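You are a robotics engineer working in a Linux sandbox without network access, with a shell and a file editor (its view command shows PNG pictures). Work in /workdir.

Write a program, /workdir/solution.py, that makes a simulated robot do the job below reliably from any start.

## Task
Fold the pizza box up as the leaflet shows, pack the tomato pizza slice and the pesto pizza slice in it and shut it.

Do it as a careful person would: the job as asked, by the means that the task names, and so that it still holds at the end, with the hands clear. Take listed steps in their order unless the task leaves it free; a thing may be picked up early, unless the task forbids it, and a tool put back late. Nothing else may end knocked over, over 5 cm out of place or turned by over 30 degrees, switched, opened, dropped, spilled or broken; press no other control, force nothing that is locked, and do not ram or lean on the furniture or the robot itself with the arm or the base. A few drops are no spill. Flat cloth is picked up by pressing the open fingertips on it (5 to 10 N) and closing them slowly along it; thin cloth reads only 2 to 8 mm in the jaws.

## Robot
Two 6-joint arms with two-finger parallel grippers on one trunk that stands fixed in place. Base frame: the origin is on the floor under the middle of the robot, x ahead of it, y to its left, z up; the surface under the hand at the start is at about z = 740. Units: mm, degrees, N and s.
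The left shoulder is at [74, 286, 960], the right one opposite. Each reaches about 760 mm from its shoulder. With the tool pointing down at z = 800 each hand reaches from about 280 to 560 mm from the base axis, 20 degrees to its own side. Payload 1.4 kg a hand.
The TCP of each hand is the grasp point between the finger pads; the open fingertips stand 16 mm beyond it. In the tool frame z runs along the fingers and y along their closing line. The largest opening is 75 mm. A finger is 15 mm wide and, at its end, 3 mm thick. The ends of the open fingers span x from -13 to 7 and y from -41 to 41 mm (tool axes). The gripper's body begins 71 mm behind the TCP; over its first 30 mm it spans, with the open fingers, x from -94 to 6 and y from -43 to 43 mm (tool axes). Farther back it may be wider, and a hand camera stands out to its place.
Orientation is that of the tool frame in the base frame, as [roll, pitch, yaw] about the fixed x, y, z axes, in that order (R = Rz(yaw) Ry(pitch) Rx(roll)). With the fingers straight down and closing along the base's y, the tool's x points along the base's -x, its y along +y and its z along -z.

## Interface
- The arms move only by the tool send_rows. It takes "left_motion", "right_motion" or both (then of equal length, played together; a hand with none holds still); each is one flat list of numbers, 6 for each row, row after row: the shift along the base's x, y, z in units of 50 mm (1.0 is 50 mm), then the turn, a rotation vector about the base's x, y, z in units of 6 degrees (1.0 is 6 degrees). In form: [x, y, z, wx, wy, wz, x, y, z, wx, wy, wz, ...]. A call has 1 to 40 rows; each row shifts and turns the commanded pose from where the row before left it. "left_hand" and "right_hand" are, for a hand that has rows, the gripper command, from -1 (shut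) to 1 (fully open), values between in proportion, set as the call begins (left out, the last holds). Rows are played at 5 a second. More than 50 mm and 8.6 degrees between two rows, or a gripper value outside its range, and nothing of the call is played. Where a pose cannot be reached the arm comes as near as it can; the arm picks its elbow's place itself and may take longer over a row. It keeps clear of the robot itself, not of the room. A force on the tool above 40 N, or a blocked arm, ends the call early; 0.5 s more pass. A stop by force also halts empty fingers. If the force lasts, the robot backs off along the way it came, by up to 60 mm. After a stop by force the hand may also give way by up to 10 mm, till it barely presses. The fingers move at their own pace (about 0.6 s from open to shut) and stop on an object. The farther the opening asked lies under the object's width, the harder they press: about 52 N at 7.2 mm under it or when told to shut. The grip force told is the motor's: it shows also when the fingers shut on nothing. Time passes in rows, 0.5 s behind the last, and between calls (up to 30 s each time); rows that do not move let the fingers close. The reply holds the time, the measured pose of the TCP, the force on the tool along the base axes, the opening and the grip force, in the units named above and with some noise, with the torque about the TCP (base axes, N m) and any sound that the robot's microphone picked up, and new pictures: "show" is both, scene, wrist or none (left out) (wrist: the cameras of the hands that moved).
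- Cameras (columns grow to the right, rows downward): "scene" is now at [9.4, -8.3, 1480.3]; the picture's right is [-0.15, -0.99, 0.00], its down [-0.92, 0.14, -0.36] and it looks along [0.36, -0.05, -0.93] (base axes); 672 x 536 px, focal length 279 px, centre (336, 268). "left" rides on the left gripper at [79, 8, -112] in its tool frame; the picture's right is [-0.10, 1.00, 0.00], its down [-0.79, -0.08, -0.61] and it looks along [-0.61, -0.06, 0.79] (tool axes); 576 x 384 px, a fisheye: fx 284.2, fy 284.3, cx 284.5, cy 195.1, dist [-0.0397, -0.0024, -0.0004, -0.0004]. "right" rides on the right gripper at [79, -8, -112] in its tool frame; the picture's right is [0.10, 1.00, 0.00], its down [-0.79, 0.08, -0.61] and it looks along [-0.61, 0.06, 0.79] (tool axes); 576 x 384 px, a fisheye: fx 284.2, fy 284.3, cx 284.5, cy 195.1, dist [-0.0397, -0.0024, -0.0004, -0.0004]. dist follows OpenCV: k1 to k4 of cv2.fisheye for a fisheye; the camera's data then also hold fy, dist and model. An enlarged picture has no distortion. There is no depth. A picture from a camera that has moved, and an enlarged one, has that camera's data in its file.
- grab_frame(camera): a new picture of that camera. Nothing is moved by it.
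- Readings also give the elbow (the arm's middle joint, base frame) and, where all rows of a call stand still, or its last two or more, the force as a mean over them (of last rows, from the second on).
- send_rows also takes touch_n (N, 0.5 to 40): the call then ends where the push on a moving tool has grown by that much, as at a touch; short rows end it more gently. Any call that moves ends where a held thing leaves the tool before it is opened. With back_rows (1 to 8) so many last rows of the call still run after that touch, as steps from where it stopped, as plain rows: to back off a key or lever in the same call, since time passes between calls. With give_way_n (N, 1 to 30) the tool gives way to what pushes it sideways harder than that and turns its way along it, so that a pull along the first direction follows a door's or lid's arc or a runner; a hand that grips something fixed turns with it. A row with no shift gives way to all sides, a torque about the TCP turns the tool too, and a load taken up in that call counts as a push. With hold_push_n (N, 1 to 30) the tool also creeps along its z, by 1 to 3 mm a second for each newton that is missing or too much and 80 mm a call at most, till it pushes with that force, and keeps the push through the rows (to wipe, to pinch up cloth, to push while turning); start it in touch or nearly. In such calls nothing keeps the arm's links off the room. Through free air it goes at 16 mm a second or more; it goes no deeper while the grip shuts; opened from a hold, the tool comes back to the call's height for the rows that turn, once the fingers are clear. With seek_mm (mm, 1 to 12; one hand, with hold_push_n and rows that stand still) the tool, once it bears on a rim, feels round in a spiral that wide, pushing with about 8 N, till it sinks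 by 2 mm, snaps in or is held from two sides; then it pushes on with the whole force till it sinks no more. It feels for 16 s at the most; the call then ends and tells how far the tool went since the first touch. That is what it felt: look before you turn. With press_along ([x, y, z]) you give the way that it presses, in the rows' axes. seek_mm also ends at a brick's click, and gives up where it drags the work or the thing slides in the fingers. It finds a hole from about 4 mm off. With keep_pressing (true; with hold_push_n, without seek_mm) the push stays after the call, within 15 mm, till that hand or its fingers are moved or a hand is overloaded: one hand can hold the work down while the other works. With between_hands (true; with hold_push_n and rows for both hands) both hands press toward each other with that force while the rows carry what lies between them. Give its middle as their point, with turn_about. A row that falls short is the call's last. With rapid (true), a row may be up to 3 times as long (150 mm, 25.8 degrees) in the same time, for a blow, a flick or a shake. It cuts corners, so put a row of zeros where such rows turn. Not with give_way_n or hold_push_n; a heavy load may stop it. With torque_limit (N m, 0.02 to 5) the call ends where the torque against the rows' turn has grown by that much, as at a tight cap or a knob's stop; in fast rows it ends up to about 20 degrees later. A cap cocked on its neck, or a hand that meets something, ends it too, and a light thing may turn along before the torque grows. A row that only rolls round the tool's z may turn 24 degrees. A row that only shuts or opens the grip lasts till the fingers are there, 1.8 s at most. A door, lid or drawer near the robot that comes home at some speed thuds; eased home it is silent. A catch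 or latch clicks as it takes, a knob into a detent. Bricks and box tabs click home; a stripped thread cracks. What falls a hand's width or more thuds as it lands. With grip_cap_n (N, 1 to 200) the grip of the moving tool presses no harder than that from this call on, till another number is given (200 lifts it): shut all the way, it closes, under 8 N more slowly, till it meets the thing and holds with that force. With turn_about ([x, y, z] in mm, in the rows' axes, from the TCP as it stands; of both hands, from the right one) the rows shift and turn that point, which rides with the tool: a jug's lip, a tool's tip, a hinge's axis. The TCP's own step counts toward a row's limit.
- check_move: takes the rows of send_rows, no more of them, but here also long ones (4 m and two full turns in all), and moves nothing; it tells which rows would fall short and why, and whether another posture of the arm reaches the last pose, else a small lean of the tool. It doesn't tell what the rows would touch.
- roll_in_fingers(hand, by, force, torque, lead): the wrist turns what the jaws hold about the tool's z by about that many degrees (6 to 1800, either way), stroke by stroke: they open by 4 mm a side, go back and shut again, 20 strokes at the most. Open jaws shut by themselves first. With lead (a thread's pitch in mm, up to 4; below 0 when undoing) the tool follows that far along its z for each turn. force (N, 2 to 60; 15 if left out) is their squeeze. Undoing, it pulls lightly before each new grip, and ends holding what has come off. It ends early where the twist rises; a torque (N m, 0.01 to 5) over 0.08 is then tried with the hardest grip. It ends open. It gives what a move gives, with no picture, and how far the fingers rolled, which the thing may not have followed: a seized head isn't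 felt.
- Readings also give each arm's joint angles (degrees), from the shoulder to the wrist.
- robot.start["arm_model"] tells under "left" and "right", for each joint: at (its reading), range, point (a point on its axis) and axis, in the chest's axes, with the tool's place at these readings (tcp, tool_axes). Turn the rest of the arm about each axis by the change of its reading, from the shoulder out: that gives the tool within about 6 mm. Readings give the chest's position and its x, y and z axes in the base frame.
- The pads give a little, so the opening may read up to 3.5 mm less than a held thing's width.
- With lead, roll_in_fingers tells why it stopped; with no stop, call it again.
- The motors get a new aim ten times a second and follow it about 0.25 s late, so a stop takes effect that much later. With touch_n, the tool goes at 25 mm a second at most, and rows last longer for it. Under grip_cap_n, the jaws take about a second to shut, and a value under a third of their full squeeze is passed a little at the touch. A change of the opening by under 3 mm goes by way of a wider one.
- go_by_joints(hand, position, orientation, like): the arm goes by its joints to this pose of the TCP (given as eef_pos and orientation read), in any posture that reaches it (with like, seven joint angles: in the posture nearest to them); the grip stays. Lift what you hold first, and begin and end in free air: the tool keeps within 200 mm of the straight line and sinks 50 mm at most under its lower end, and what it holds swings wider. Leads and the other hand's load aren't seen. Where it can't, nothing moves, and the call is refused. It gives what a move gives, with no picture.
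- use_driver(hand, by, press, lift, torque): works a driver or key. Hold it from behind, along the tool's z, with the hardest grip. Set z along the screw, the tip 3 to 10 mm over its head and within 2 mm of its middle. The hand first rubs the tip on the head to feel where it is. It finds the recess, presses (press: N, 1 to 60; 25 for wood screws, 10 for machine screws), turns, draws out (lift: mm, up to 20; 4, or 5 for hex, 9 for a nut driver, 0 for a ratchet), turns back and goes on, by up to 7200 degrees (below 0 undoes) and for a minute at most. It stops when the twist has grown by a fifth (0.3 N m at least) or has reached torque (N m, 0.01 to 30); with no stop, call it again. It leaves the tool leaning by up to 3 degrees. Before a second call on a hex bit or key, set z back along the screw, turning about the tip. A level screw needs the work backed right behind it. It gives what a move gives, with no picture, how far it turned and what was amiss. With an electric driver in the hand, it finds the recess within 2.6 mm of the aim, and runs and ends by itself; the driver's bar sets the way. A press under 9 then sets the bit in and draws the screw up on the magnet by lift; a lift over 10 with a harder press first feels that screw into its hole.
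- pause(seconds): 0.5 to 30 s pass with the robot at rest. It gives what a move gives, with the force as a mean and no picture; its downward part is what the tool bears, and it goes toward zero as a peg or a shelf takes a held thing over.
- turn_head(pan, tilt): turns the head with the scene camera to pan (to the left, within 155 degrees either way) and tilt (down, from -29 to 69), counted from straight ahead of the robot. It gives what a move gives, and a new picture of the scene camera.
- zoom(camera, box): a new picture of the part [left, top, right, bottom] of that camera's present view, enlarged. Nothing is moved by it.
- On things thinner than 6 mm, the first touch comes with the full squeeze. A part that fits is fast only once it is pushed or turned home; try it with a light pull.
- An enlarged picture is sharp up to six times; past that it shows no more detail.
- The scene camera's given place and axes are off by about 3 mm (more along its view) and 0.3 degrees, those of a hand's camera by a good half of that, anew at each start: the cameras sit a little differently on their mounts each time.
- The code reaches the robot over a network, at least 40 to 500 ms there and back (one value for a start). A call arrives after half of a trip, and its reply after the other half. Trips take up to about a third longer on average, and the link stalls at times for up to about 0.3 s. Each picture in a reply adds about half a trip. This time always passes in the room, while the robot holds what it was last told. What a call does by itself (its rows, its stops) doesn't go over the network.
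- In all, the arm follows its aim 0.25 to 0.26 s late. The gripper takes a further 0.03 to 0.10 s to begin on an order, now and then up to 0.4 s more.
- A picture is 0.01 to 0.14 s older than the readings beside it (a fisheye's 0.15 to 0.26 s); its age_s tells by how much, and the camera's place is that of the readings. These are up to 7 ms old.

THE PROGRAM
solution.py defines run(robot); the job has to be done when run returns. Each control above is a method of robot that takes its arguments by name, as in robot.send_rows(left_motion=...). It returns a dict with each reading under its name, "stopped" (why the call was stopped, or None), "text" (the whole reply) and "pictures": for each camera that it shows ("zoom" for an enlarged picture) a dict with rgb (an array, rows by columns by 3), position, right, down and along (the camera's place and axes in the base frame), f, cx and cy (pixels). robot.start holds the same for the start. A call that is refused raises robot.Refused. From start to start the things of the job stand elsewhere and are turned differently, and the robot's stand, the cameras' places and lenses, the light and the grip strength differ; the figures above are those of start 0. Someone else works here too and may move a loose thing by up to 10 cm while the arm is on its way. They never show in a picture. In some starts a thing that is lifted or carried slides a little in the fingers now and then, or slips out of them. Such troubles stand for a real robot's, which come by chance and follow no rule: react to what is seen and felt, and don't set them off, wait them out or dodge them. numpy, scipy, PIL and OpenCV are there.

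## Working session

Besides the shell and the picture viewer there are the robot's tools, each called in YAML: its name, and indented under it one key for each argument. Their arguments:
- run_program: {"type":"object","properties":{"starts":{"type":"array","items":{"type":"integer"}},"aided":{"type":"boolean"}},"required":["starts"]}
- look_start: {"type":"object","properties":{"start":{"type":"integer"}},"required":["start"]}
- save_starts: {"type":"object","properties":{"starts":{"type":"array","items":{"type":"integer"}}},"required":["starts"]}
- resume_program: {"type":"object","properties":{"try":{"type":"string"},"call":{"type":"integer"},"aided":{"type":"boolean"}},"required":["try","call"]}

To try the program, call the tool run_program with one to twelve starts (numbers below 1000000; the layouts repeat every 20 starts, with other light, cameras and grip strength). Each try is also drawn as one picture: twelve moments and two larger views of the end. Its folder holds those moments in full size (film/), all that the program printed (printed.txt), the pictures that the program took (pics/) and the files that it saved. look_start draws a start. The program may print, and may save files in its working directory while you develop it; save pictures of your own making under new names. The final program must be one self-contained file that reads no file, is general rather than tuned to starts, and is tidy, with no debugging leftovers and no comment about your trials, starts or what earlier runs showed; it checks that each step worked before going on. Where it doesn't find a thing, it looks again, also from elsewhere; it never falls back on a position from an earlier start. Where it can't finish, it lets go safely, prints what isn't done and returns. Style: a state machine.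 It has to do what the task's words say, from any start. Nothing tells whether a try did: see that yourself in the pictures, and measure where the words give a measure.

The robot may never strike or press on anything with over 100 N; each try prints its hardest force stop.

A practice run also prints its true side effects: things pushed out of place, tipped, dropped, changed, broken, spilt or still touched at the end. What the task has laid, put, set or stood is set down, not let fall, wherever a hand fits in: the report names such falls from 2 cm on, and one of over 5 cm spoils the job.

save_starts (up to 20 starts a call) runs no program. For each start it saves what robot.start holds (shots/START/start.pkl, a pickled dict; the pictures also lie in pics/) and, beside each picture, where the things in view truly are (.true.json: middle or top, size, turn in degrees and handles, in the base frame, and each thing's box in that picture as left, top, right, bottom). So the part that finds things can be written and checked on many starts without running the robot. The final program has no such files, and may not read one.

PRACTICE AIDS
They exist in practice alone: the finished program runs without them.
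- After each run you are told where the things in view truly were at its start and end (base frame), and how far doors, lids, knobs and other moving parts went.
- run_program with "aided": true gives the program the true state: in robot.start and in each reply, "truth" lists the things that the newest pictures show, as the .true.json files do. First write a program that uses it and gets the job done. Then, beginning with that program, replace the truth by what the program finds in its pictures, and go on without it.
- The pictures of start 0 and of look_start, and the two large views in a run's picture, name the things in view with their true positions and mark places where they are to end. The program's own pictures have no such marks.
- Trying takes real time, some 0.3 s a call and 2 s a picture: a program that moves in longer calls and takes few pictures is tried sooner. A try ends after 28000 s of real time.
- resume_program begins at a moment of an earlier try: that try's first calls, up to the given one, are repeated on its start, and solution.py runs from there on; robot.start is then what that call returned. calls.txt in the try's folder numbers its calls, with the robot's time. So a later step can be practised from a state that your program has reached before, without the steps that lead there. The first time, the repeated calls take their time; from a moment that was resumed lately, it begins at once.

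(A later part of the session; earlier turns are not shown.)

run_program:
  starts: [1036,1037,1038,1039,1040,1041,1042,1043,1044,1045,1046,1047]

```text
start 1036: the program ran to its end; ended at 1341 s after 480 calls; force stops 0; side effects: none; picture: runs/111_start1036/film.png
truly, at the start (base frame, mm): pizza box middle [410.0, 166.0, 741.0], turned -8.0 degrees; tomato pizza slice middle [579.0, -154.0, 763.0], turned 41.0 degrees; pizza box inside top [410.0, 168.0, 743.0], turned -8.0 degrees; pesto pizza slice middle [518.0, -75.0, 763.0], turned 34.0 degrees; pizza box left side middle [311.0, 181.0, 741.0], turned to 0.0 degrees (shut 90.0, open 0.0); pizza box left front ear middle [296.0, 76.0, 741.0], turned to 0.0 degrees (shut 90.0, open 0.0); pizza box front wall middle [395.0, 62.0, 741.0], turned to -0.0 degrees (shut 90.0, open 0.0); pizza box left back ear middle [326.0, 284.0, 741.0], turned to 0.0 degrees (shut 90.0, open 0.0); pizza box back wall middle [425.0, 271.0, 741.0], turned to -0.0 degrees (shut 90.0, open 0.0); pizza box wall top middle [392.0, 41.0, 741.0], turned to 0.0 degrees (shut 90.0, open 0.0); pizza box inner wall middle [389.0, 19.0, 741.0], turned to 0.0 degrees (shut 90.0, open 0.0); pizza box right side middle [509.0, 152.0, 741.0], turned to 0.0 degrees (shut 90.0, open 0.0); pizza box right front ear middle [494.0, 47.0, 741.0], turned to 0.0 degrees (shut 90.0, open 0.0); pizza box right back ear middle [524.0, 255.0, 741.0], turned to 0.0 degrees (shut 90.0, open 0.0); pizza box left lid wing middle [350.0, 385.0, 741.0], turned to 0.0 degrees (shut 90.0, open 0.0); pizza box lid middle [440.0, 370.0, 741.0], turned to 0.0 degrees (shut 90.0, open 0.0)
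truly, at the end (base frame, mm): pizza box middle [344.0, 95.0, 741.0], turned -2.0 degrees; tomato pizza slice middle [313.0, 99.0, 754.0], turned 87.0 degrees; pizza box inside top [344.0, 97.0, 743.0], turned -2.0 degrees; pesto pizza slice middle [384.0, 99.0, 754.0], turned 88.0 degrees; beaker ring middle [357.0, -739.0, 748.0], turned -82.0 degrees; slim beaker middle [500.0, -690.0, 796.0], turned -90.0 degrees; pizza box left back ear middle [286.0, 180.0, 760.0], turned to 89.2 degrees (shut 90.0, open 0.0); pizza box back wall middle [347.0, 182.0, 760.0], turned to 86.9 degrees (shut 90.0, open 0.0); pizza box right back ear middle [407.0, 176.0, 760.0], turned to 89.2 degrees (shut 90.0, open 0.0)
truly, parts that move: pizza box left side turns from 90 (shut) to 0 (open) degrees: 0 at the start, 0 to 149.7 on the way, 89.5 at the end; pizza box left front ear turns from 90 (shut) to 0 (open) degrees: 0 at the start, -43 to 150.5 on the way, 89.5 at the end; pizza box front wall turns from 90 (shut) to 0 (open) degrees: -0 at the start, -0.1 to 90.8 on the way, 89.2 at the end; pizza box left back ear turns from 90 (shut) to 0 (open) degrees: 0 at the start, -42.9 to 139.8 on the way, 89.2 at the end; pizza box back wall turns from 90 (shut) to 0 (open) degrees: -0 at the start, -0.9 to 90.7 on the way, 86.9 at the end; pizza box wall top turns from 90 (shut) to 0 (open) degrees: 0 at the start, 0 to 98.4 on the way, 81 at the end; pizza box inner wall turns from 90 (shut) to 0 (open) degrees: 0 at the start, -1.4 to 112.5 on the way, 97.8 at the end; pizza box right side turns from 90 (shut) to 0 (open) degrees: 0 at the start, 0 to 142.7 on the way, 89.5 at the end

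start 1037: the program ran to its end; ended at 1301 s after 452 calls; force stops 0; side effects: none; picture: runs/111_start1037/film.png
truly, at the start (base frame, mm): pizza box middle [401.0, 150.0, 741.0], turned -3.0 degrees; tomato pizza slice middle [472.0, -193.0, 763.0], turned 101.0 degrees; pizza box inside top [401.0, 151.0, 743.0], turned -3.0 degrees; pesto pizza slice middle [373.0, -207.0, 763.0], turned 94.0 degrees; pizza box left side middle [301.0, 156.0, 741.0], turned to 0.0 degrees (shut 90.0, open 0.0); pizza box left front ear middle [295.0, 50.0, 741.0], turned to 0.0 degrees (shut 90.0, open 0.0); pizza box front wall middle [395.0, 45.0, 741.0], turned to -0.0 degrees (shut 90.0, open 0.0); pizza box wall top middle [393.0, 23.0, 741.0], turned to 0.0 degrees (shut 90.0, open 0.0); pizza box inner wall middle [392.0, 1.0, 741.0], turned to 0.0 degrees (shut 90.0, open 0.0); pizza box left back ear middle [307.0, 260.0, 741.0], turned to 0.0 degrees (shut 90.0, open 0.0); slim beaker middle [450.0, -690.0, 796.0], turned -90.0 degrees; pizza box back wall middle [407.0, 255.0, 741.0], turned to -0.0 degrees (shut 90.0, open 0.0); pizza box right side middle [501.0, 144.0, 741.0], turned to 0.0 degrees (shut 90.0, open 0.0); pizza box right front ear middle [494.0, 38.0, 741.0], turned to 0.0 degrees (shut 90.0, open 0.0); beaker ring middle [307.0, -739.0, 748.0], turned -82.0 degrees; pizza box right back ear middle [507.0, 248.0, 741.0], turned to 0.0 degrees (shut 90.0, open 0.0)
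truly, at the end (base frame, mm): pizza box middle [343.0, 105.0, 741.0], turned 0.0 degrees; tomato pizza slice middle [307.0, 109.0, 754.0], turned 90.0 degrees; pizza box inside top [343.0, 107.0, 743.0], turned 0.0 degrees; pesto pizza slice middle [377.0, 108.0, 754.0], turned 90.0 degrees; beaker ring middle [307.0, -739.0, 748.0], turned -82.0 degrees; slim beaker middle [450.0, -690.0, 796.0], turned -90.0 degrees; pizza box left back ear middle [282.0, 189.0, 760.0], turned to 89.2 degrees (shut 90.0, open 0.0); pizza box back wall middle [343.0, 193.0, 760.0], turned to 86.3 degrees (shut 90.0, open 0.0); pizza box right back ear middle [403.0, 189.0, 760.0], turned to 89.2 degrees (shut 90.0, open 0.0); serving board middle [423.0, -200.0, 746.0], turned 98.0 degrees; spacer tube middle [480.0, -800.0, 790.0], turned -90.0 degrees; pizza box left lid wing middle [266.0, 110.0, 761.0], turned to 89.2 degrees (shut 90.0, open 0.0)
truly, parts that move: pizza box left side turns from 90 (shut) to 0 (open) degrees: 0 at the start, 0 to 143.9 on the way, 89.6 at the end; pizza box left front ear turns from 90 (shut) to 0 (open) degrees: 0 at the start, -22.7 to 149.1 on the way, 89.5 at the end; pizza box front wall turns from 90 (shut) to 0 (open) degrees: -0 at the start, -0 to 90.7 on the way, 89.3 at the end; pizza box wall top turns from 90 (shut) to 0 (open) degrees: 0 at the start, 0 to 98.2 on the way, 80.9 at the end; pizza box inner wall turns from 90 (shut) to 0 (open) degrees: 0 at the start, -0.3 to 110.3 on the way, 97.9 at the end; pizza box left back ear turns from 90 (shut) to 0 (open) degrees: 0 at the start, -22.7 to 148.9 on the way, 89.2 at the end; pizza box back wall turns from 90 (shut) to 0 (open) degrees: -0 at the start, -0.8 to 90.7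 on the way, 86.3 at the end; pizza box right side turns from 90 (shut) to 0 (open) degrees: 0 at the start, 0 to 145.9 on the way, 89.6 at the end

start 1038: the program ran to its end; ended at 2694 s after 1056 calls; force stops 0; side effects: none; picture: runs/111_start1038/film.png
truly, at the start (base frame, mm): pizza box middle [452.0, 62.0, 741.0], turned -13.0 degrees; tomato pizza slice middle [501.0, -224.0, 763.0], turned 92.0 degrees; pizza box inside top [452.0, 64.0, 743.0], turned -13.0 degrees; pesto pizza slice middle [401.0, -222.0, 763.0], turned 85.0 degrees; serving board middle [451.0, -223.0, 746.0], turned 89.0 degrees; pizza box inner wall middle [419.0, -83.0, 741.0], turned to 0.0 degrees (shut 90.0, open 0.0); pizza box wall top middle [424.0, -62.0, 741.0], turned to 0.0 degrees (shut 90.0, open 0.0); pizza box left front ear middle [331.0, -19.0, 741.0], turned to 0.0 degrees (shut 90.0, open 0.0); pizza box front wall middle [429.0, -40.0, 741.0], turned to -0.0 degrees (shut 90.0, open 0.0); pizza box left lid wing middle [409.0, 285.0, 741.0], turned to 0.0 degrees (shut 90.0, open 0.0); pizza box right front ear middle [526.0, -63.0, 741.0], turned to 0.0 degrees (shut 90.0, open 0.0); pizza box lid flap middle [519.0, 356.0, 741.0], turned to 0.0 degrees (shut 90.0, open 0.0); pizza box left back ear middle [378.0, 186.0, 741.0], turned to 0.0 degrees (shut 90.0, open 0.0); pizza box lid middle [497.0, 262.0, 741.0], turned to 0.0 degrees (shut 90.0, open 0.0); pizza box left side middle [354.0, 85.0, 741.0], turned to 0.0 degrees (shut 90.0, open 0.0); pizza box back wall middle [475.0, 165.0, 741.0], turned to -0.0 degrees (shut 90.0, open 0.0)
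truly, at the end (base frame, mm): pizza box middle [391.0, 102.0, 741.0], turned 0.0 degrees; tomato pizza slice middle [359.0, 99.0, 754.0], turned 90.0 degrees; pizza box inside top [391.0, 103.0, 743.0], turned 0.0 degrees; pesto pizza slice middle [426.0, 101.0, 754.0], turned 90.0 degrees; pizza box left back ear middle [330.0, 185.0, 760.0], turned to 89.2 degrees (shut 90.0, open 0.0); pizza box back wall middle [391.0, 189.0, 760.0], turned to 86.3 degrees (shut 90.0, open 0.0); serving board middle [451.0, -223.0, 746.0], turned 89.0 degrees; beaker ring middle [406.0, -839.0, 748.0], turned -82.0 degrees; pizza box right back ear middle [451.0, 185.0, 760.0], turned to 89.2 degrees (shut 90.0, open 0.0)
truly, parts that move: pizza box inner wall turns from 90 (shut) to 0 (open) degrees: 0 at the start, -0.5 to 121.7 on the way, 100.2 at the end; pizza box wall top turns from 90 (shut) to 0 (open) degrees: 0 at the start, 0 to 80 on the way, 78.4 at the end; pizza box left front ear turns from 90 (shut) to 0 (open) degrees: 0 at the start, -31.9 to 149.4 on the way, 89.5 at the end; pizza box front wall turns from 90 (shut) to 0 (open) degrees: -0 at the start, -0.1 to 91.9 on the way, 89.3 at the end; pizza box left lid wing turns from 90 (shut) to 0 (open) degrees: 0 at the start, 0 to 159 on the way, 89.7 at the end; pizza box right front ear turns from 90 (shut) to 0 (open) degrees: 0 at the start, -9.2 to 149.4 on the way, 89.5 at the end; pizza box lid flap turns from 90 (shut) to 0 (open) degrees: 0 at the start, 0 to 107.3 on the way, 83.3 at the end; pizza box left back ear turns from 90 (shut) to 0 (open) degrees: 0 at the start, -32.6 to 148.2 on the way, 89.2 at the end
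front_wall: the front wall has not stayed rolled in
front_wall: the front wall has not stayed rolled in
front_wall: the tabs have not clicked home
front_wall: the tabs have not clicked home
front_wall: the fingers have slid off the front wall
front_wall: the tabs have not clicked home
front_wall: the front wall has not stayed rolled in
front_wall: the tabs have not clicked home
front_wall: the fingers have slid off the front wall

start 1039: the program ran to its end; ended at 2153 s after 832 calls; force stops 0; side effects: none; picture: runs/111_start1039/film.png
truly, at the start (base frame, mm): pizza box middle [341.0, 104.0, 741.0], turned -22.0 degrees; tomato pizza slice middle [489.0, -169.0, 763.0], turned -129.0 degrees; pizza box inside top [342.0, 105.0, 743.0], turned -22.0 degrees; pesto pizza slice middle [563.0, -236.0, 763.0], turned -136.0 degrees; pizza box back wall middle [381.0, 201.0, 741.0], turned to -0.0 degrees (shut 90.0, open 0.0); pizza box left back ear middle [289.0, 238.0, 741.0], turned to 0.0 degrees (shut 90.0, open 0.0); pizza box left side middle [248.0, 142.0, 741.0], turned to 0.0 degrees (shut 90.0, open 0.0); pizza box right back ear middle [473.0, 162.0, 741.0], turned to 0.0 degrees (shut 90.0, open 0.0); pizza box lid middle [419.0, 293.0, 741.0], turned to 0.0 degrees (shut 90.0, open 0.0); pizza box right side middle [433.0, 66.0, 741.0], turned to 0.0 degrees (shut 90.0, open 0.0); pizza box left lid wing middle [336.0, 331.0, 741.0], turned to 0.0 degrees (shut 90.0, open 0.0); pizza box right lid wing middle [504.0, 261.0, 741.0], turned to 0.0 degrees (shut 90.0, open 0.0); pizza box front wall middle [301.0, 6.0, 741.0], turned to -0.0 degrees (shut 90.0, open 0.0); pizza box left front ear middle [208.0, 44.0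, 741.0], turned to 0.0 degrees (shut 90.0, open 0.0); pizza box wall top middle [292.0, -14.0, 741.0], turned to 0.0 degrees (shut 90.0, open 0.0); pizza box right front ear middle [393.0, -32.0, 741.0], turned to 0.0 degrees (shut 90.0, open 0.0)
truly, at the end (base frame, mm): pizza box middle [353.0, 101.0, 741.0], turned -2.0 degrees; tomato pizza slice middle [315.0, 103.0, 754.0], turned -93.0 degrees; pizza box inside top [353.0, 103.0, 743.0], turned -2.0 degrees; pesto pizza slice middle [390.0, 99.0, 754.0], turned -92.0 degrees; pizza box left back ear middle [295.0, 186.0, 760.0], turned to 89.2 degrees (shut 90.0, open 0.0); pizza box back wall middle [356.0, 189.0, 760.0], turned to 86.9 degrees (shut 90.0, open 0.0); pizza box right back ear middle [416.0, 183.0, 760.0], turned to 89.2 degrees (shut 90.0, open 0.0); beaker ring middle [356.0, -839.0, 748.0], turned -82.0 degrees; slim beaker middle [500.0, -790.0, 796.0], turned -90.0 degrees
truly, parts that move: pizza box back wall turns from 90 (shut) to 0 (open) degrees: -0 at the start, -0.8 to 90.7 on the way, 86.9 at the end; pizza box left back ear turns from 90 (shut) to 0 (open) degrees: 0 at the start, -24.4 to 147.6 on the way, 89.2 at the end; pizza box left side turns from 90 (shut) to 0 (open) degrees: 0 at the start, 0 to 144.8 on the way, 89.5 at the end; pizza box right back ear turns from 90 (shut) to 0 (open) degrees: 0 at the start, -25.2 to 149.1 on the way, 89.2 at the end; pizza box lid turns from 90 (shut) to 0 (open) degrees: 0 at the start, -0.6 to 95.7 on the way, 95.4 at the end; pizza box right side turns from 90 (shut) to 0 (open) degrees: 0 at the start, 0 to 144.8 on the way, 90 at the end; pizza box left lid wing turns from 90 (shut) to 0 (open) degrees: 0 at the start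, 0 to 154.4 on the way, 89.1 at the end; pizza box right lid wing turns from 90 (shut) to 0 (open) degrees: 0 at the start, 0 to 160.5 on the way, 94.1 at the end

start 1040: the program ran to its end; ended at 1549 s after 513 calls; force stops 2, the hardest at 40 N; side effects: none; picture: runs/111_start1040/film.png
truly, at the start (base frame, mm): pizza box middle [281.0, 36.0, 741.0], turned 28.0 degrees; tomato pizza slice middle [362.0, -205.0, 763.0], turned 177.0 degrees; pizza box inside top [280.0, 37.0, 743.0], turned 28.0 degrees; pesto pizza slice middle [352.0, -305.0, 763.0], turned 170.0 degrees; pizza box back wall middle [232.0, 129.0, 741.0], turned to -0.0 degrees (shut 90.0, open 0.0); pizza box left side middle [192.0, -11.0, 741.0], turned to 0.0 degrees (shut 90.0, open 0.0); pizza box right side middle [369.0, 82.0, 741.0], turned to 0.0 degrees (shut 90.0, open 0.0); pizza box front wall middle [329.0, -57.0, 741.0], turned to -0.0 degrees (shut 90.0, open 0.0); pizza box left back ear middle [144.0, 82.0, 741.0], turned to 0.0 degrees (shut 90.0, open 0.0); pizza box right back ear middle [321.0, 175.0, 741.0], turned to 0.0 degrees (shut 90.0, open 0.0); pizza box wall top middle [339.0, -77.0, 741.0], turned to 0.0 degrees (shut 90.0, open 0.0); pizza box left front ear middle [241.0, -104.0, 741.0], turned to 0.0 degrees (shut 90.0, open 0.0); pizza box right front ear middle [418.0, -12.0, 741.0], turned to 0.0 degrees (shut 90.0, open 0.0); pizza box inner wall middle [349.0, -96.0, 741.0], turned to 0.0 degrees (shut 90.0, open 0.0); serving board middle [357.0, -255.0, 746.0], turned 174.0 degrees; pizza box lid middle [185.0, 218.0, 741.0], turned to 0.0 degrees (shut 90.0, open 0.0)
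truly, at the end (base frame, mm): pizza box middle [340.0, 105.0, 741.0], turned 0.0 degrees; tomato pizza slice middle [307.0, 102.0, 754.0], turned -93.0 degrees; pizza box inside top [340.0, 107.0, 743.0], turned 0.0 degrees; pesto pizza slice middle [377.0, 108.0, 754.0], turned -90.0 degrees; serving board middle [357.0, -255.0, 746.0], turned 174.0 degrees; pizza box left back ear middle [279.0, 189.0, 760.0], turned to 89.2 degrees (shut 90.0, open 0.0); slim beaker middle [400.0, -790.0, 796.0], turned -90.0 degrees; pizza box back wall middle [340.0, 193.0, 760.0], turned to 86.5 degrees (shut 90.0, open 0.0); beaker ring middle [256.0, -839.0, 748.0], turned -82.0 degrees; pizza box right back ear middle [400.0, 189.0, 760.0], turned to 89.2 degrees (shut 90.0, open 0.0); pizza box left lid wing middle [262.0, 110.0, 761.0], turned to 89.5 degrees (shut 90.0, open 0.0)
truly, parts that move: pizza box back wall turns from 90 (shut) to 0 (open) degrees: -0 at the start, -1.1 to 90.7 on the way, 86.5 at the end; pizza box left side turns from 90 (shut) to 0 (open) degrees: 0 at the start, 0 to 151.5 on the way, 89.8 at the end; pizza box right side turns from 90 (shut) to 0 (open) degrees: 0 at the start, 0 to 150.9 on the way, 89.6 at the end; pizza box front wall turns from 90 (shut) to 0 (open) degrees: -0 at the start, -0.1 to 90.8 on the way, 89.3 at the end; pizza box left back ear turns from 90 (shut) to 0 (open) degrees: 0 at the start, -49 to 148.4 on the way, 89.2 at the end; pizza box right back ear turns from 90 (shut) to 0 (open) degrees: 0 at the start, -47.1 to 136 on the way, 89.2 at the end; pizza box wall top turns from 90 (shut) to 0 (open) degrees: 0 at the start, 0 to 98.5 on the way, 81.1 at the end; pizza box left front ear turns from 90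 (shut) to 0 (open) degrees: 0 at the start, -49.1 to 150.2 on the way, 89.5 at the end

start 1041: the program ran to its end; ended at 1403 s after 527 calls; force stops 2, the hardest at 40 N; side effects: none; picture: runs/111_start1041/film.png
truly, at the start (base frame, mm): pizza box middle [470.0, 170.0, 741.0], turned 14.0 degrees; tomato pizza slice middle [509.0, -116.0, 763.0], turned 141.0 degrees; pizza box inside top [470.0, 171.0, 743.0], turned 14.0 degrees; pesto pizza slice middle [442.0, -190.0, 763.0], turned 134.0 degrees; pizza box left back ear middle [348.0, 247.0, 741.0], turned to 0.0 degrees (shut 90.0, open 0.0); pizza box left side middle [373.0, 146.0, 741.0], turned to 0.0 degrees (shut 90.0, open 0.0); pizza box back wall middle [445.0, 272.0, 741.0], turned to -0.0 degrees (shut 90.0, open 0.0); pizza box left lid wing middle [332.0, 350.0, 741.0], turned to 0.0 degrees (shut 90.0, open 0.0); pizza box left front ear middle [398.0, 43.0, 741.0], turned to 0.0 degrees (shut 90.0, open 0.0); pizza box lid middle [421.0, 369.0, 741.0], turned to 0.0 degrees (shut 90.0, open 0.0); pizza box front wall middle [495.0, 67.0, 741.0], turned to -0.0 degrees (shut 90.0, open 0.0); pizza box wall top middle [500.0, 46.0, 741.0], turned to 0.0 degrees (shut 90.0, open 0.0); pizza box right back ear middle [542.0, 295.0, 741.0], turned to 0.0 degrees (shut 90.0, open 0.0); pizza box right side middle [567.0, 193.0, 741.0], turned to 0.0 degrees (shut 90.0, open 0.0); pizza box inner wall middle [505.0, 25.0, 741.0], turned to 0.0 degrees (shut 90.0, open 0.0); pizza box right lid wing middle [509.0, 393.0, 741.0], turned to 0.0 degrees (shut 90.0, open 0.0)
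truly, at the end (base frame, mm): pizza box middle [384.0, 100.0, 741.0], turned -1.0 degrees; tomato pizza slice middle [345.0, 105.0, 754.0], turned -92.0 degrees; pizza box inside top [384.0, 102.0, 743.0], turned -1.0 degrees; pesto pizza slice middle [421.0, 100.0, 754.0], turned -92.0 degrees; beaker ring middle [407.0, -739.0, 748.0], turned -82.0 degrees; pizza box left back ear middle [325.0, 184.0, 760.0], turned to 89.2 degrees (shut 90.0, open 0.0); pizza box back wall middle [385.0, 188.0, 760.0], turned to 86.5 degrees (shut 90.0, open 0.0); slim beaker middle [550.0, -690.0, 796.0], turned -90.0 degrees; pizza box right back ear middle [445.0, 183.0, 760.0], turned to 89.2 degrees (shut 90.0, open 0.0)
truly, parts that move: pizza box left back ear turns from 90 (shut) to 0 (open) degrees: 0 at the start, -17.8 to 147.7 on the way, 89.2 at the end; pizza box left side turns from 90 (shut) to 0 (open) degrees: 0 at the start, 0 to 142.5 on the way, 89.7 at the end; pizza box back wall turns from 90 (shut) to 0 (open) degrees: -0 at the start, -1 to 90.7 on the way, 86.5 at the end; pizza box left lid wing turns from 90 (shut) to 0 (open) degrees: 0 at the start, 0 to 158.6 on the way, 89.9 at the end; pizza box left front ear turns from 90 (shut) to 0 (open) degrees: 0 at the start, -17.9 to 148.3 on the way, 89.5 at the end; pizza box lid turns from 90 (shut) to 0 (open) degrees: 0 at the start, -0.5 to 95.8 on the way, 95.8 at the end; pizza box front wall turns from 90 (shut) to 0 (open) degrees: -0 at the start, -0 to 90.9 on the way, 89.3 at the end; pizza box wall top turns from 90 (shut) to 0 (open) degrees: 0 at the start, 0 to 98.1 on the way, 81.2 at the end

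start 1042: the program ran to its end; ended at 1592 s after 612 calls; force stops 2, the hardest at 40 N; side effects: none; picture: runs/111_start1042/film.png
truly, at the start (base frame, mm): pizza box middle [384.0, 166.0, 741.0], turned 21.0 degrees; tomato pizza slice middle [326.0, -122.0, 763.0], turned 117.0 degrees; pizza box inside top [383.0, 168.0, 743.0], turned 21.0 degrees; pesto pizza slice middle [234.0, -162.0, 763.0], turned 110.0 degrees; serving board middle [280.0, -142.0, 746.0], turned 114.0 degrees; pizza box left side middle [290.0, 131.0, 741.0], turned to 0.0 degrees (shut 90.0, open 0.0); pizza box back wall middle [347.0, 265.0, 741.0], turned to -0.0 degrees (shut 90.0, open 0.0); pizza box left front ear middle [327.0, 32.0, 741.0], turned to 0.0 degrees (shut 90.0, open 0.0); pizza box left back ear middle [254.0, 229.0, 741.0], turned to 0.0 degrees (shut 90.0, open 0.0); pizza box front wall middle [421.0, 68.0, 741.0], turned to -0.0 degrees (shut 90.0, open 0.0); pizza box right side middle [477.0, 201.0, 741.0], turned to 0.0 degrees (shut 90.0, open 0.0); pizza box wall top middle [428.0, 47.0, 741.0], turned to 0.0 degrees (shut 90.0, open 0.0); pizza box right back ear middle [440.0, 299.0, 741.0], turned to 0.0 degrees (shut 90.0, open 0.0); pizza box inner wall middle [436.0, 27.0, 741.0], turned to 0.0 degrees (shut 90.0, open 0.0); pizza box right front ear middle [514.0, 102.0, 741.0], turned to 0.0 degrees (shut 90.0, open 0.0); pizza box lid middle [312.0, 358.0, 741.0], turned to 0.0 degrees (shut 90.0, open 0.0)
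truly, at the end (base frame, mm): pizza box middle [346.0, 106.0, 741.0], turned 10.0 degrees; tomato pizza slice middle [380.0, 117.0, 754.0], turned 100.0 degrees; pizza box inside top [346.0, 108.0, 743.0], turned 10.0 degrees; pesto pizza slice middle [305.0, 98.0, 754.0], turned 100.0 degrees; slim beaker middle [400.0, -640.0, 796.0], turned -90.0 degrees; beaker ring middle [257.0, -689.0, 748.0], turned -82.0 degrees; spacer tube middle [430.0, -750.0, 790.0], turned -90.0 degrees; pizza box back wall middle [331.0, 193.0, 760.0], turned to 86.3 degrees (shut 90.0, open 0.0); pizza box left back ear middle [272.0, 178.0, 760.0], turned to 89.2 degrees (shut 90.0, open 0.0); pizza box right back ear middle [391.0, 199.0, 760.0], turned to 89.2 degrees (shut 90.0, open 0.0); serving board middle [280.0, -142.0, 746.0], turned 114.0 degrees
truly, parts that move: pizza box left side turns from 90 (shut) to 0 (open) degrees: 0 at the start, 0 to 146.4 on the way, 89.5 at the end; pizza box back wall turns from 90 (shut) to 0 (open) degrees: -0 at the start, -0.6 to 90.7 on the way, 86.3 at the end; pizza box left front ear turns from 90 (shut) to 0 (open) degrees: 0 at the start, -28.3 to 150 on the way, 89.5 at the end; pizza box left back ear turns from 90 (shut) to 0 (open) degrees: 0 at the start, -28.3 to 146.8 on the way, 89.2 at the end; pizza box front wall turns from 90 (shut) to 0 (open) degrees: -0 at the start, -0.1 to 90.7 on the way, 89.3 at the end; pizza box right side turns from 90 (shut) to 0 (open) degrees: 0 at the start, 0 to 149.2 on the way, 90.1 at the end; pizza box wall top turns from 90 (shut) to 0 (open) degrees: 0 at the start, -0.1 to 97.7 on the way, 81.2 at the end; pizza box right back ear turns from 90 (shut) to 0 (open) degrees: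 0 at the start, -39.5 to 140.9 on the way, 89.2 at the end
front_wall: no place is found for the box where the hands reach

start 1043: the program ran to its end; ended at 1508 s after 537 calls; force stops 0; side effects: none; picture: runs/111_start1043/film.png
truly, at the start (base frame, mm): pizza box middle [326.0, 73.0, 741.0], turned 32.0 degrees; tomato pizza slice middle [554.0, -265.0, 763.0], turned 76.0 degrees; pizza box inside top [325.0, 75.0, 743.0], turned 32.0 degrees; pesto pizza slice middle [458.0, -235.0, 763.0], turned 69.0 degrees; pizza box back wall middle [270.0, 162.0, 741.0], turned to -0.0 degrees (shut 90.0, open 0.0); pizza box right side middle [411.0, 126.0, 741.0], turned to 0.0 degrees (shut 90.0, open 0.0); pizza box right back ear middle [355.0, 215.0, 741.0], turned to 0.0 degrees (shut 90.0, open 0.0); pizza box left side middle [242.0, 20.0, 741.0], turned to 0.0 degrees (shut 90.0, open 0.0); pizza box left back ear middle [186.0, 108.0, 741.0], turned to 0.0 degrees (shut 90.0, open 0.0); pizza box front wall middle [382.0, -16.0, 741.0], turned to -0.0 degrees (shut 90.0, open 0.0); pizza box wall top middle [394.0, -35.0, 741.0], turned to 0.0 degrees (shut 90.0, open 0.0); pizza box right front ear middle [467.0, 37.0, 741.0], turned to 0.0 degrees (shut 90.0, open 0.0); pizza box lid middle [217.0, 247.0, 741.0], turned to 0.0 degrees (shut 90.0, open 0.0); pizza box left front ear middle [298.0, -70.0, 741.0], turned to 0.0 degrees (shut 90.0, open 0.0); pizza box inner wall middle [406.0, -53.0, 741.0], turned to 0.0 degrees (shut 90.0, open 0.0); pizza box right lid wing middle [293.0, 297.0, 741.0], turned to 0.0 degrees (shut 90.0, open 0.0)
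truly, at the end (base frame, mm): pizza box middle [339.0, 105.0, 741.0], turned 3.0 degrees; tomato pizza slice middle [300.0, 106.0, 754.0], turned 94.0 degrees; pizza box inside top [339.0, 106.0, 743.0], turned 3.0 degrees; pesto pizza slice middle [375.0, 113.0, 754.0], turned 94.0 degrees; pizza box left back ear middle [274.0, 185.0, 760.0], turned to 89.2 degrees (shut 90.0, open 0.0); pizza box back wall middle [334.0, 192.0, 760.0], turned to 86.4 degrees (shut 90.0, open 0.0); pizza box right back ear middle [395.0, 192.0, 760.0], turned to 89.2 degrees (shut 90.0, open 0.0); serving board middle [506.0, -250.0, 746.0], turned 73.0 degrees; slim beaker middle [450.0, -840.0, 796.0], turned -90.0 degrees
truly, parts that move: pizza box back wall turns from 90 (shut) to 0 (open) degrees: -0 at the start, -1.2 to 90.7 on the way, 86.4 at the end; pizza box right side turns from 90 (shut) to 0 (open) degrees: 0 at the start, 0 to 150.6 on the way, 89.8 at the end; pizza box right back ear turns from 90 (shut) to 0 (open) degrees: 0 at the start, -46.2 to 142.4 on the way, 89.2 at the end; pizza box left side turns from 90 (shut) to 0 (open) degrees: 0 at the start, 0 to 149.2 on the way, 89.5 at the end; pizza box left back ear turns from 90 (shut) to 0 (open) degrees: 0 at the start, -39.9 to 145.7 on the way, 89.2 at the end; pizza box front wall turns from 90 (shut) to 0 (open) degrees: -0 at the start, -0.1 to 90.7 on the way, 89.3 at the end; pizza box wall top turns from 90 (shut) to 0 (open) degrees: 0 at the start, 0 to 98.2 on the way, 80.8 at the end; pizza box right front ear turns from 90 (shut) to 0 (open) degrees: 0 at the start, -46.3 to 140.4 on the way, 89.5 at the end

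start 1044: the program ran to its end; ended at 1332 s after 516 calls; force stops 1, the hardest at 40 N; side effects: none; picture: runs/111_start1044/film.png
truly, at the start (base frame, mm): pizza box middle [445.0, 216.0, 741.0], turned 2.0 degrees; tomato pizza slice middle [338.0, -87.0, 763.0], turned -154.0 degrees; pizza box inside top [444.0, 218.0, 743.0], turned 2.0 degrees; pesto pizza slice middle [377.0, -179.0, 763.0], turned -161.0 degrees; serving board middle [358.0, -133.0, 746.0], turned -157.0 degrees; pizza box left lid wing middle [347.0, 421.0, 741.0], turned to 0.0 degrees (shut 90.0, open 0.0); pizza box lid flap middle [435.0, 517.0, 741.0], turned to 0.0 degrees (shut 90.0, open 0.0); pizza box left back ear middle [342.0, 318.0, 741.0], turned to 0.0 degrees (shut 90.0, open 0.0); pizza box left front ear middle [348.0, 107.0, 741.0], turned to 0.0 degrees (shut 90.0, open 0.0); pizza box inner wall middle [449.0, 68.0, 741.0], turned to 0.0 degrees (shut 90.0, open 0.0); pizza box lid middle [438.0, 422.0, 741.0], turned to 0.0 degrees (shut 90.0, open 0.0); pizza box wall top middle [448.0, 89.0, 741.0], turned to 0.0 degrees (shut 90.0, open 0.0); pizza box front wall middle [448.0, 111.0, 741.0], turned to -0.0 degrees (shut 90.0, open 0.0); pizza box back wall middle [441.0, 322.0, 741.0], turned to -0.0 degrees (shut 90.0, open 0.0); pizza box right lid wing middle [529.0, 427.0, 741.0], turned to 0.0 degrees (shut 90.0, open 0.0); pizza box left side middle [344.0, 213.0, 741.0], turned to 0.0 degrees (shut 90.0, open 0.0)
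truly, at the end (base frame, mm): pizza box middle [347.0, 146.0, 741.0], turned 0.0 degrees; tomato pizza slice middle [305.0, 147.0, 754.0], turned -90.0 degrees; pizza box inside top [347.0, 148.0, 743.0], turned 0.0 degrees; pesto pizza slice middle [384.0, 146.0, 754.0], turned -91.0 degrees; beaker ring middle [307.0, -689.0, 748.0], turned -82.0 degrees; slim beaker middle [450.0, -640.0, 796.0], turned -90.0 degrees; pizza box left back ear middle [286.0, 229.0, 760.0], turned to 89.2 degrees (shut 90.0, open 0.0); pizza box back wall middle [347.0, 234.0, 760.0], turned to 86.9 degrees (shut 90.0, open 0.0); pizza box right back ear middle [407.0, 230.0, 760.0], turned to 89.2 degrees (shut 90.0, open 0.0); spacer tube middle [480.0, -750.0, 790.0], turned -90.0 degrees; pizza box left lid wing middle [270.0, 151.0, 761.0], turned to 89.2 degrees (shut 90.0, open 0.0); pizza box left side middle [265.0, 146.0, 760.0], turned to 89.5 degrees (shut 90.0, open 0.0); pizza box lid middle [347.0, 153.0, 775.0], turned to 95.4 degrees (shut 90.0, open 0.0)
truly, parts that move: pizza box left lid wing turns from 90 (shut) to 0 (open) degrees: 0 at the start, 0 to 155.9 on the way, 89.2 at the end; pizza box lid flap turns from 90 (shut) to 0 (open) degrees: 0 at the start, 0 to 106.8 on the way, 84.1 at the end; pizza box left back ear turns from 90 (shut) to 0 (open) degrees: 0 at the start, -22.4 to 148.8 on the way, 89.2 at the end; pizza box left front ear turns from 90 (shut) to 0 (open) degrees: 0 at the start, -22 to 147.7 on the way, 89.5 at the end; pizza box inner wall turns from 90 (shut) to 0 (open) degrees: 0 at the start, -0.2 to 110.2 on the way, 97.7 at the end; pizza box lid turns from 90 (shut) to 0 (open) degrees: 0 at the start, -0.7 to 95.4 on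 the way, 95.4 at the end; pizza box wall top turns from 90 (shut) to 0 (open) degrees: 0 at the start, 0 to 98.4 on the way, 81.1 at the end; pizza box front wall turns from 90 (shut) to 0 (open) degrees: -0 at the start, -0 to 90.8 on the way, 89.2 at the end

start 1045: the program ran to its end; ended at 1916 s after 736 calls; force stops 0; side effects: none; picture: runs/111_start1045/film.png
truly, at the start (base frame, mm): pizza box middle [324.0, 276.0, 741.0], turned 33.0 degrees; tomato pizza slice middle [334.0, -157.0, 763.0], turned -57.0 degrees; pizza box inside top [323.0, 278.0, 743.0], turned 33.0 degrees; pesto pizza slice middle [421.0, -108.0, 763.0], turned -64.0 degrees; pizza box left side middle [240.0, 221.0, 741.0], turned to 0.0 degrees (shut 90.0, open 0.0); pizza box front wall middle [382.0, 189.0, 741.0], turned to -0.0 degrees (shut 90.0, open 0.0); pizza box back wall middle [266.0, 364.0, 741.0], turned to -0.0 degrees (shut 90.0, open 0.0); pizza box left front ear middle [299.0, 133.0, 741.0], turned to 0.0 degrees (shut 90.0, open 0.0); pizza box wall top middle [394.0, 170.0, 741.0], turned to 0.0 degrees (shut 90.0, open 0.0); pizza box left back ear middle [183.0, 309.0, 741.0], turned to 0.0 degrees (shut 90.0, open 0.0); pizza box right side middle [407.0, 332.0, 741.0], turned to 0.0 degrees (shut 90.0, open 0.0); pizza box inner wall middle [406.0, 152.0, 741.0], turned to 0.0 degrees (shut 90.0, open 0.0); serving board middle [377.0, -133.0, 746.0], turned -60.0 degrees; pizza box right front ear middle [465.0, 243.0, 741.0], turned to 0.0 degrees (shut 90.0, open 0.0); pizza box right back ear middle [349.0, 419.0, 741.0], turned to 0.0 degrees (shut 90.0, open 0.0); pizza box lid middle [211.0, 448.0, 741.0], turned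 to 0.0 degrees (shut 90.0, open 0.0)
truly, at the end (base frame, mm): pizza box middle [349.0, 119.0, 741.0], turned -1.0 degrees; tomato pizza slice middle [315.0, 124.0, 754.0], turned 88.0 degrees; pizza box inside top [349.0, 120.0, 743.0], turned -1.0 degrees; pesto pizza slice middle [385.0, 120.0, 754.0], turned 88.0 degrees; slim beaker middle [400.0, -690.0, 796.0], turned -90.0 degrees; beaker ring middle [257.0, -739.0, 748.0], turned -82.0 degrees; pizza box left back ear middle [290.0, 203.0, 760.0], turned to 89.2 degrees (shut 90.0, open 0.0); pizza box back wall middle [350.0, 206.0, 760.0], turned to 86.8 degrees (shut 90.0, open 0.0); spacer tube middle [430.0, -800.0, 790.0], turned -90.0 degrees; pizza box right back ear middle [411.0, 201.0, 760.0], turned to 89.2 degrees (shut 90.0, open 0.0); pizza box left lid wing middle [272.0, 125.0, 761.0], turned to 88.7 degrees (shut 90.0, open 0.0); pizza box left side middle [267.0, 120.0, 760.0], turned to 89.5 degrees (shut 90.0, open 0.0); pizza box lid middle [349.0, 126.0, 775.0], turned to 95.5 degrees (shut 90.0, open 0.0)
truly, parts that move: pizza box left side turns from 90 (shut) to 0 (open) degrees: 0 at the start, 0 to 142.6 on the way, 89.5 at the end; pizza box front wall turns from 90 (shut) to 0 (open) degrees: -0 at the start, -0.1 to 90.8 on the way, 89.2 at the end; pizza box back wall turns from 90 (shut) to 0 (open) degrees: -0 at the start, -0.6 to 90.7 on the way, 86.8 at the end; pizza box left front ear turns from 90 (shut) to 0 (open) degrees: 0 at the start, -19.4 to 149.8 on the way, 89.5 at the end; pizza box wall top turns from 90 (shut) to 0 (open) degrees: 0 at the start, 0 to 98.3 on the way, 81.7 at the end; pizza box left back ear turns from 90 (shut) to 0 (open)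 degrees: 0 at the start, -19.4 to 147.7 on the way, 89.2 at the end; pizza box right side turns from 90 (shut) to 0 (open) degrees: 0 at the start, 0 to 143.3 on the way, 89.5 at the end; pizza box inner wall turns from 90 (shut) to 0 (open) degrees: 0 at the start, -0.4 to 110.7 on the way, 97.2 at the end

start 1046: the program ran to its end; ended at 1701 s after 663 calls; force stops 0; side effects: none; picture: runs/111_start1046/film.png
truly, at the start (base frame, mm): pizza box middle [356.0, 120.0, 741.0], turned 1.0 degrees; tomato pizza slice middle [458.0, -245.0, 763.0], turned -113.0 degrees; pizza box inside top [356.0, 122.0, 743.0], turned 1.0 degrees; pesto pizza slice middle [547.0, -290.0, 763.0], turned -120.0 degrees; pizza box left front ear middle [258.0, 13.0, 741.0], turned to 0.0 degrees (shut 90.0, open 0.0); pizza box left side middle [256.0, 119.0, 741.0], turned to 0.0 degrees (shut 90.0, open 0.0); pizza box front wall middle [358.0, 15.0, 741.0], turned to -0.0 degrees (shut 90.0, open 0.0); pizza box wall top middle [358.0, -7.0, 741.0], turned to 0.0 degrees (shut 90.0, open 0.0); pizza box inner wall middle [358.0, -28.0, 741.0], turned to 0.0 degrees (shut 90.0, open 0.0); pizza box left back ear middle [255.0, 223.0, 741.0], turned to 0.0 degrees (shut 90.0, open 0.0); pizza box right front ear middle [457.0, 16.0, 741.0], turned to 0.0 degrees (shut 90.0, open 0.0); pizza box right side middle [456.0, 122.0, 741.0], turned to 0.0 degrees (shut 90.0, open 0.0); pizza box back wall middle [354.0, 226.0, 741.0], turned to -0.0 degrees (shut 90.0, open 0.0); serving board middle [502.0, -267.0, 746.0], turned -116.0 degrees; pizza box right back ear middle [454.0, 226.0, 741.0], turned to 0.0 degrees (shut 90.0, open 0.0);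 pizza box left lid wing middle [262.0, 327.0, 741.0], turned to 0.0 degrees (shut 90.0, open 0.0)
truly, at the end (base frame, mm): pizza box middle [345.0, 97.0, 741.0], turned 0.0 degrees; tomato pizza slice middle [308.0, 104.0, 754.0], turned -90.0 degrees; pizza box inside top [345.0, 98.0, 743.0], turned 0.0 degrees; pesto pizza slice middle [382.0, 99.0, 754.0], turned -90.0 degrees; slim beaker middle [400.0, -790.0, 796.0], turned -90.0 degrees; pizza box left back ear middle [285.0, 181.0, 760.0], turned to 89.2 degrees (shut 90.0, open 0.0); pizza box back wall middle [345.0, 184.0, 760.0], turned to 86.5 degrees (shut 90.0, open 0.0); beaker ring middle [256.0, -839.0, 748.0], turned -82.0 degrees; pizza box right back ear middle [406.0, 180.0, 760.0], turned to 89.2 degrees (shut 90.0, open 0.0); serving board middle [503.0, -267.0, 746.0], turned -116.0 degrees
truly, parts that move: pizza box left front ear turns from 90 (shut) to 0 (open) degrees: 0 at the start, -27.8 to 150.4 on the way, 89.5 at the end; pizza box left side turns from 90 (shut) to 0 (open) degrees: 0 at the start, 0 to 145.7 on the way, 89.6 at the end; pizza box front wall turns from 90 (shut) to 0 (open) degrees: -0 at the start, -0.1 to 90.7 on the way, 89.3 at the end; pizza box wall top turns from 90 (shut) to 0 (open) degrees: 0 at the start, 0 to 98.3 on the way, 81.6 at the end; pizza box inner wall turns from 90 (shut) to 0 (open) degrees: 0 at the start, -1.3 to 110.2 on the way, 97.5 at the end; pizza box left back ear turns from 90 (shut) to 0 (open) degrees: 0 at the start, -27.7 to 149 on the way, 89.2 at the end; pizza box right front ear turns from 90 (shut) to 0 (open) degrees: 0 at the start, -26.2 to 147.4 on the way, 89.4 at the end; pizza box right side turns from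 90 (shut) to 0 (open) degrees: 0 at the start, 0 to 145.1 on the way, 89.5 at the end
front_wall: the front wall has not stayed rolled in

start 1047: the program ran to its end; ended at 1521 s after 517 calls; force stops 2, the hardest at 40 N; side effects: none; picture: runs/111_start1047/film.png
truly, at the start (base frame, mm): pizza box middle [251.0, 49.0, 741.0], turned -23.0 degrees; tomato pizza slice middle [309.0, -332.0, 763.0], turned 17.0 degrees; pizza box inside top [251.0, 51.0, 743.0], turned -23.0 degrees; pesto pizza slice middle [286.0, -235.0, 763.0], turned 10.0 degrees; serving board middle [297.0, -283.0, 746.0], turned 14.0 degrees; pizza box front wall middle [210.0, -48.0, 741.0], turned to -0.0 degrees (shut 90.0, open 0.0); pizza box right side middle [343.0, 10.0, 741.0], turned to 0.0 degrees (shut 90.0, open 0.0); pizza box wall top middle [201.0, -68.0, 741.0], turned to 0.0 degrees (shut 90.0, open 0.0); pizza box right front ear middle [301.0, -87.0, 741.0], turned to 0.0 degrees (shut 90.0, open 0.0); pizza box inner wall middle [193.0, -88.0, 741.0], turned to 0.0 degrees (shut 90.0, open 0.0); pizza box left side middle [158.0, 88.0, 741.0], turned to 0.0 degrees (shut 90.0, open 0.0); pizza box back wall middle [291.0, 146.0, 741.0], turned to -0.0 degrees (shut 90.0, open 0.0); pizza box right back ear middle [383.0, 107.0, 741.0], turned to 0.0 degrees (shut 90.0, open 0.0); pizza box left back ear middle [199.0, 184.0, 741.0], turned to 0.0 degrees (shut 90.0, open 0.0); leaflet middle [566.0, 51.0, 873.0], turned -90.0 degrees; pizza box lid middle [330.0, 238.0, 741.0], turned to 0.0 degrees (shut 90.0, open 0.0)
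truly, at the end (base frame, mm): pizza box middle [348.0, 85.0, 741.0], turned 3.0 degrees; tomato pizza slice middle [386.0, 88.0, 754.0], turned 91.0 degrees; pizza box inside top [348.0, 87.0, 743.0], turned 3.0 degrees; pesto pizza slice middle [315.0, 93.0, 754.0], turned 93.0 degrees; pizza box lid flap middle [335.0, 375.0, 778.0], turned to 64.1 degrees (shut 90.0, open 0.0); pizza box left lid wing middle [262.0, 287.0, 770.0], turned to 91.1 degrees (shut 90.0, open 0.0); serving board middle [297.0, -283.0, 746.0], turned 14.0 degrees; pizza box lid middle [339.0, 289.0, 756.0], turned to -1.8 degrees (shut 90.0, open 0.0); pizza box right lid wing middle [416.0, 294.0, 770.0], turned to 88.1 degrees (shut 90.0, open 0.0); slim beaker middle [400.0, -790.0, 796.0], turned -90.0 degrees; pizza box left back ear middle [284.0, 167.0, 760.0], turned to 86.1 degrees (shut 90.0, open 0.0); beaker ring middle [256.0, -839.0, 748.0], turned -82.0 degrees; pizza box back wall middle [343.0, 190.0, 744.0], turned to 8.0 degrees (shut 90.0, open 0.0); pizza box right back ear middle [405.0, 172.0, 760.0], turned to 88.7 degrees (shut 90.0, open 0.0)
truly, parts that move: pizza box front wall turns from 90 (shut) to 0 (open) degrees: -0 at the start, -0 to 90.8 on the way, 89.3 at the end; pizza box right side turns from 90 (shut) to 0 (open) degrees: 0 at the start, 0 to 143.3 on the way, 88.1 at the end; pizza box wall top turns from 90 (shut) to 0 (open) degrees: 0 at the start, 0 to 98.3 on the way, 80.7 at the end; pizza box right front ear turns from 90 (shut) to 0 (open) degrees: 0 at the start, -21.3 to 142.8 on the way, 89.4 at the end; pizza box inner wall turns from 90 (shut) to 0 (open) degrees: 0 at the start, -1.4 to 109.6 on the way, 98.1 at the end;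 pizza box left side turns from 90 (shut) to 0 (open) degrees: 0 at the start, 0 to 148.6 on the way, 90.4 at the end; pizza box back wall turns from 90 (shut) to 0 (open) degrees: -0 at the start, -0.9 to 83.9 on the way, 8 at the end; pizza box right back ear turns from 90 (shut) to 0 (open) degrees: 0 at the start, -21.3 to 148.5 on the way, 88.7 at the end
```

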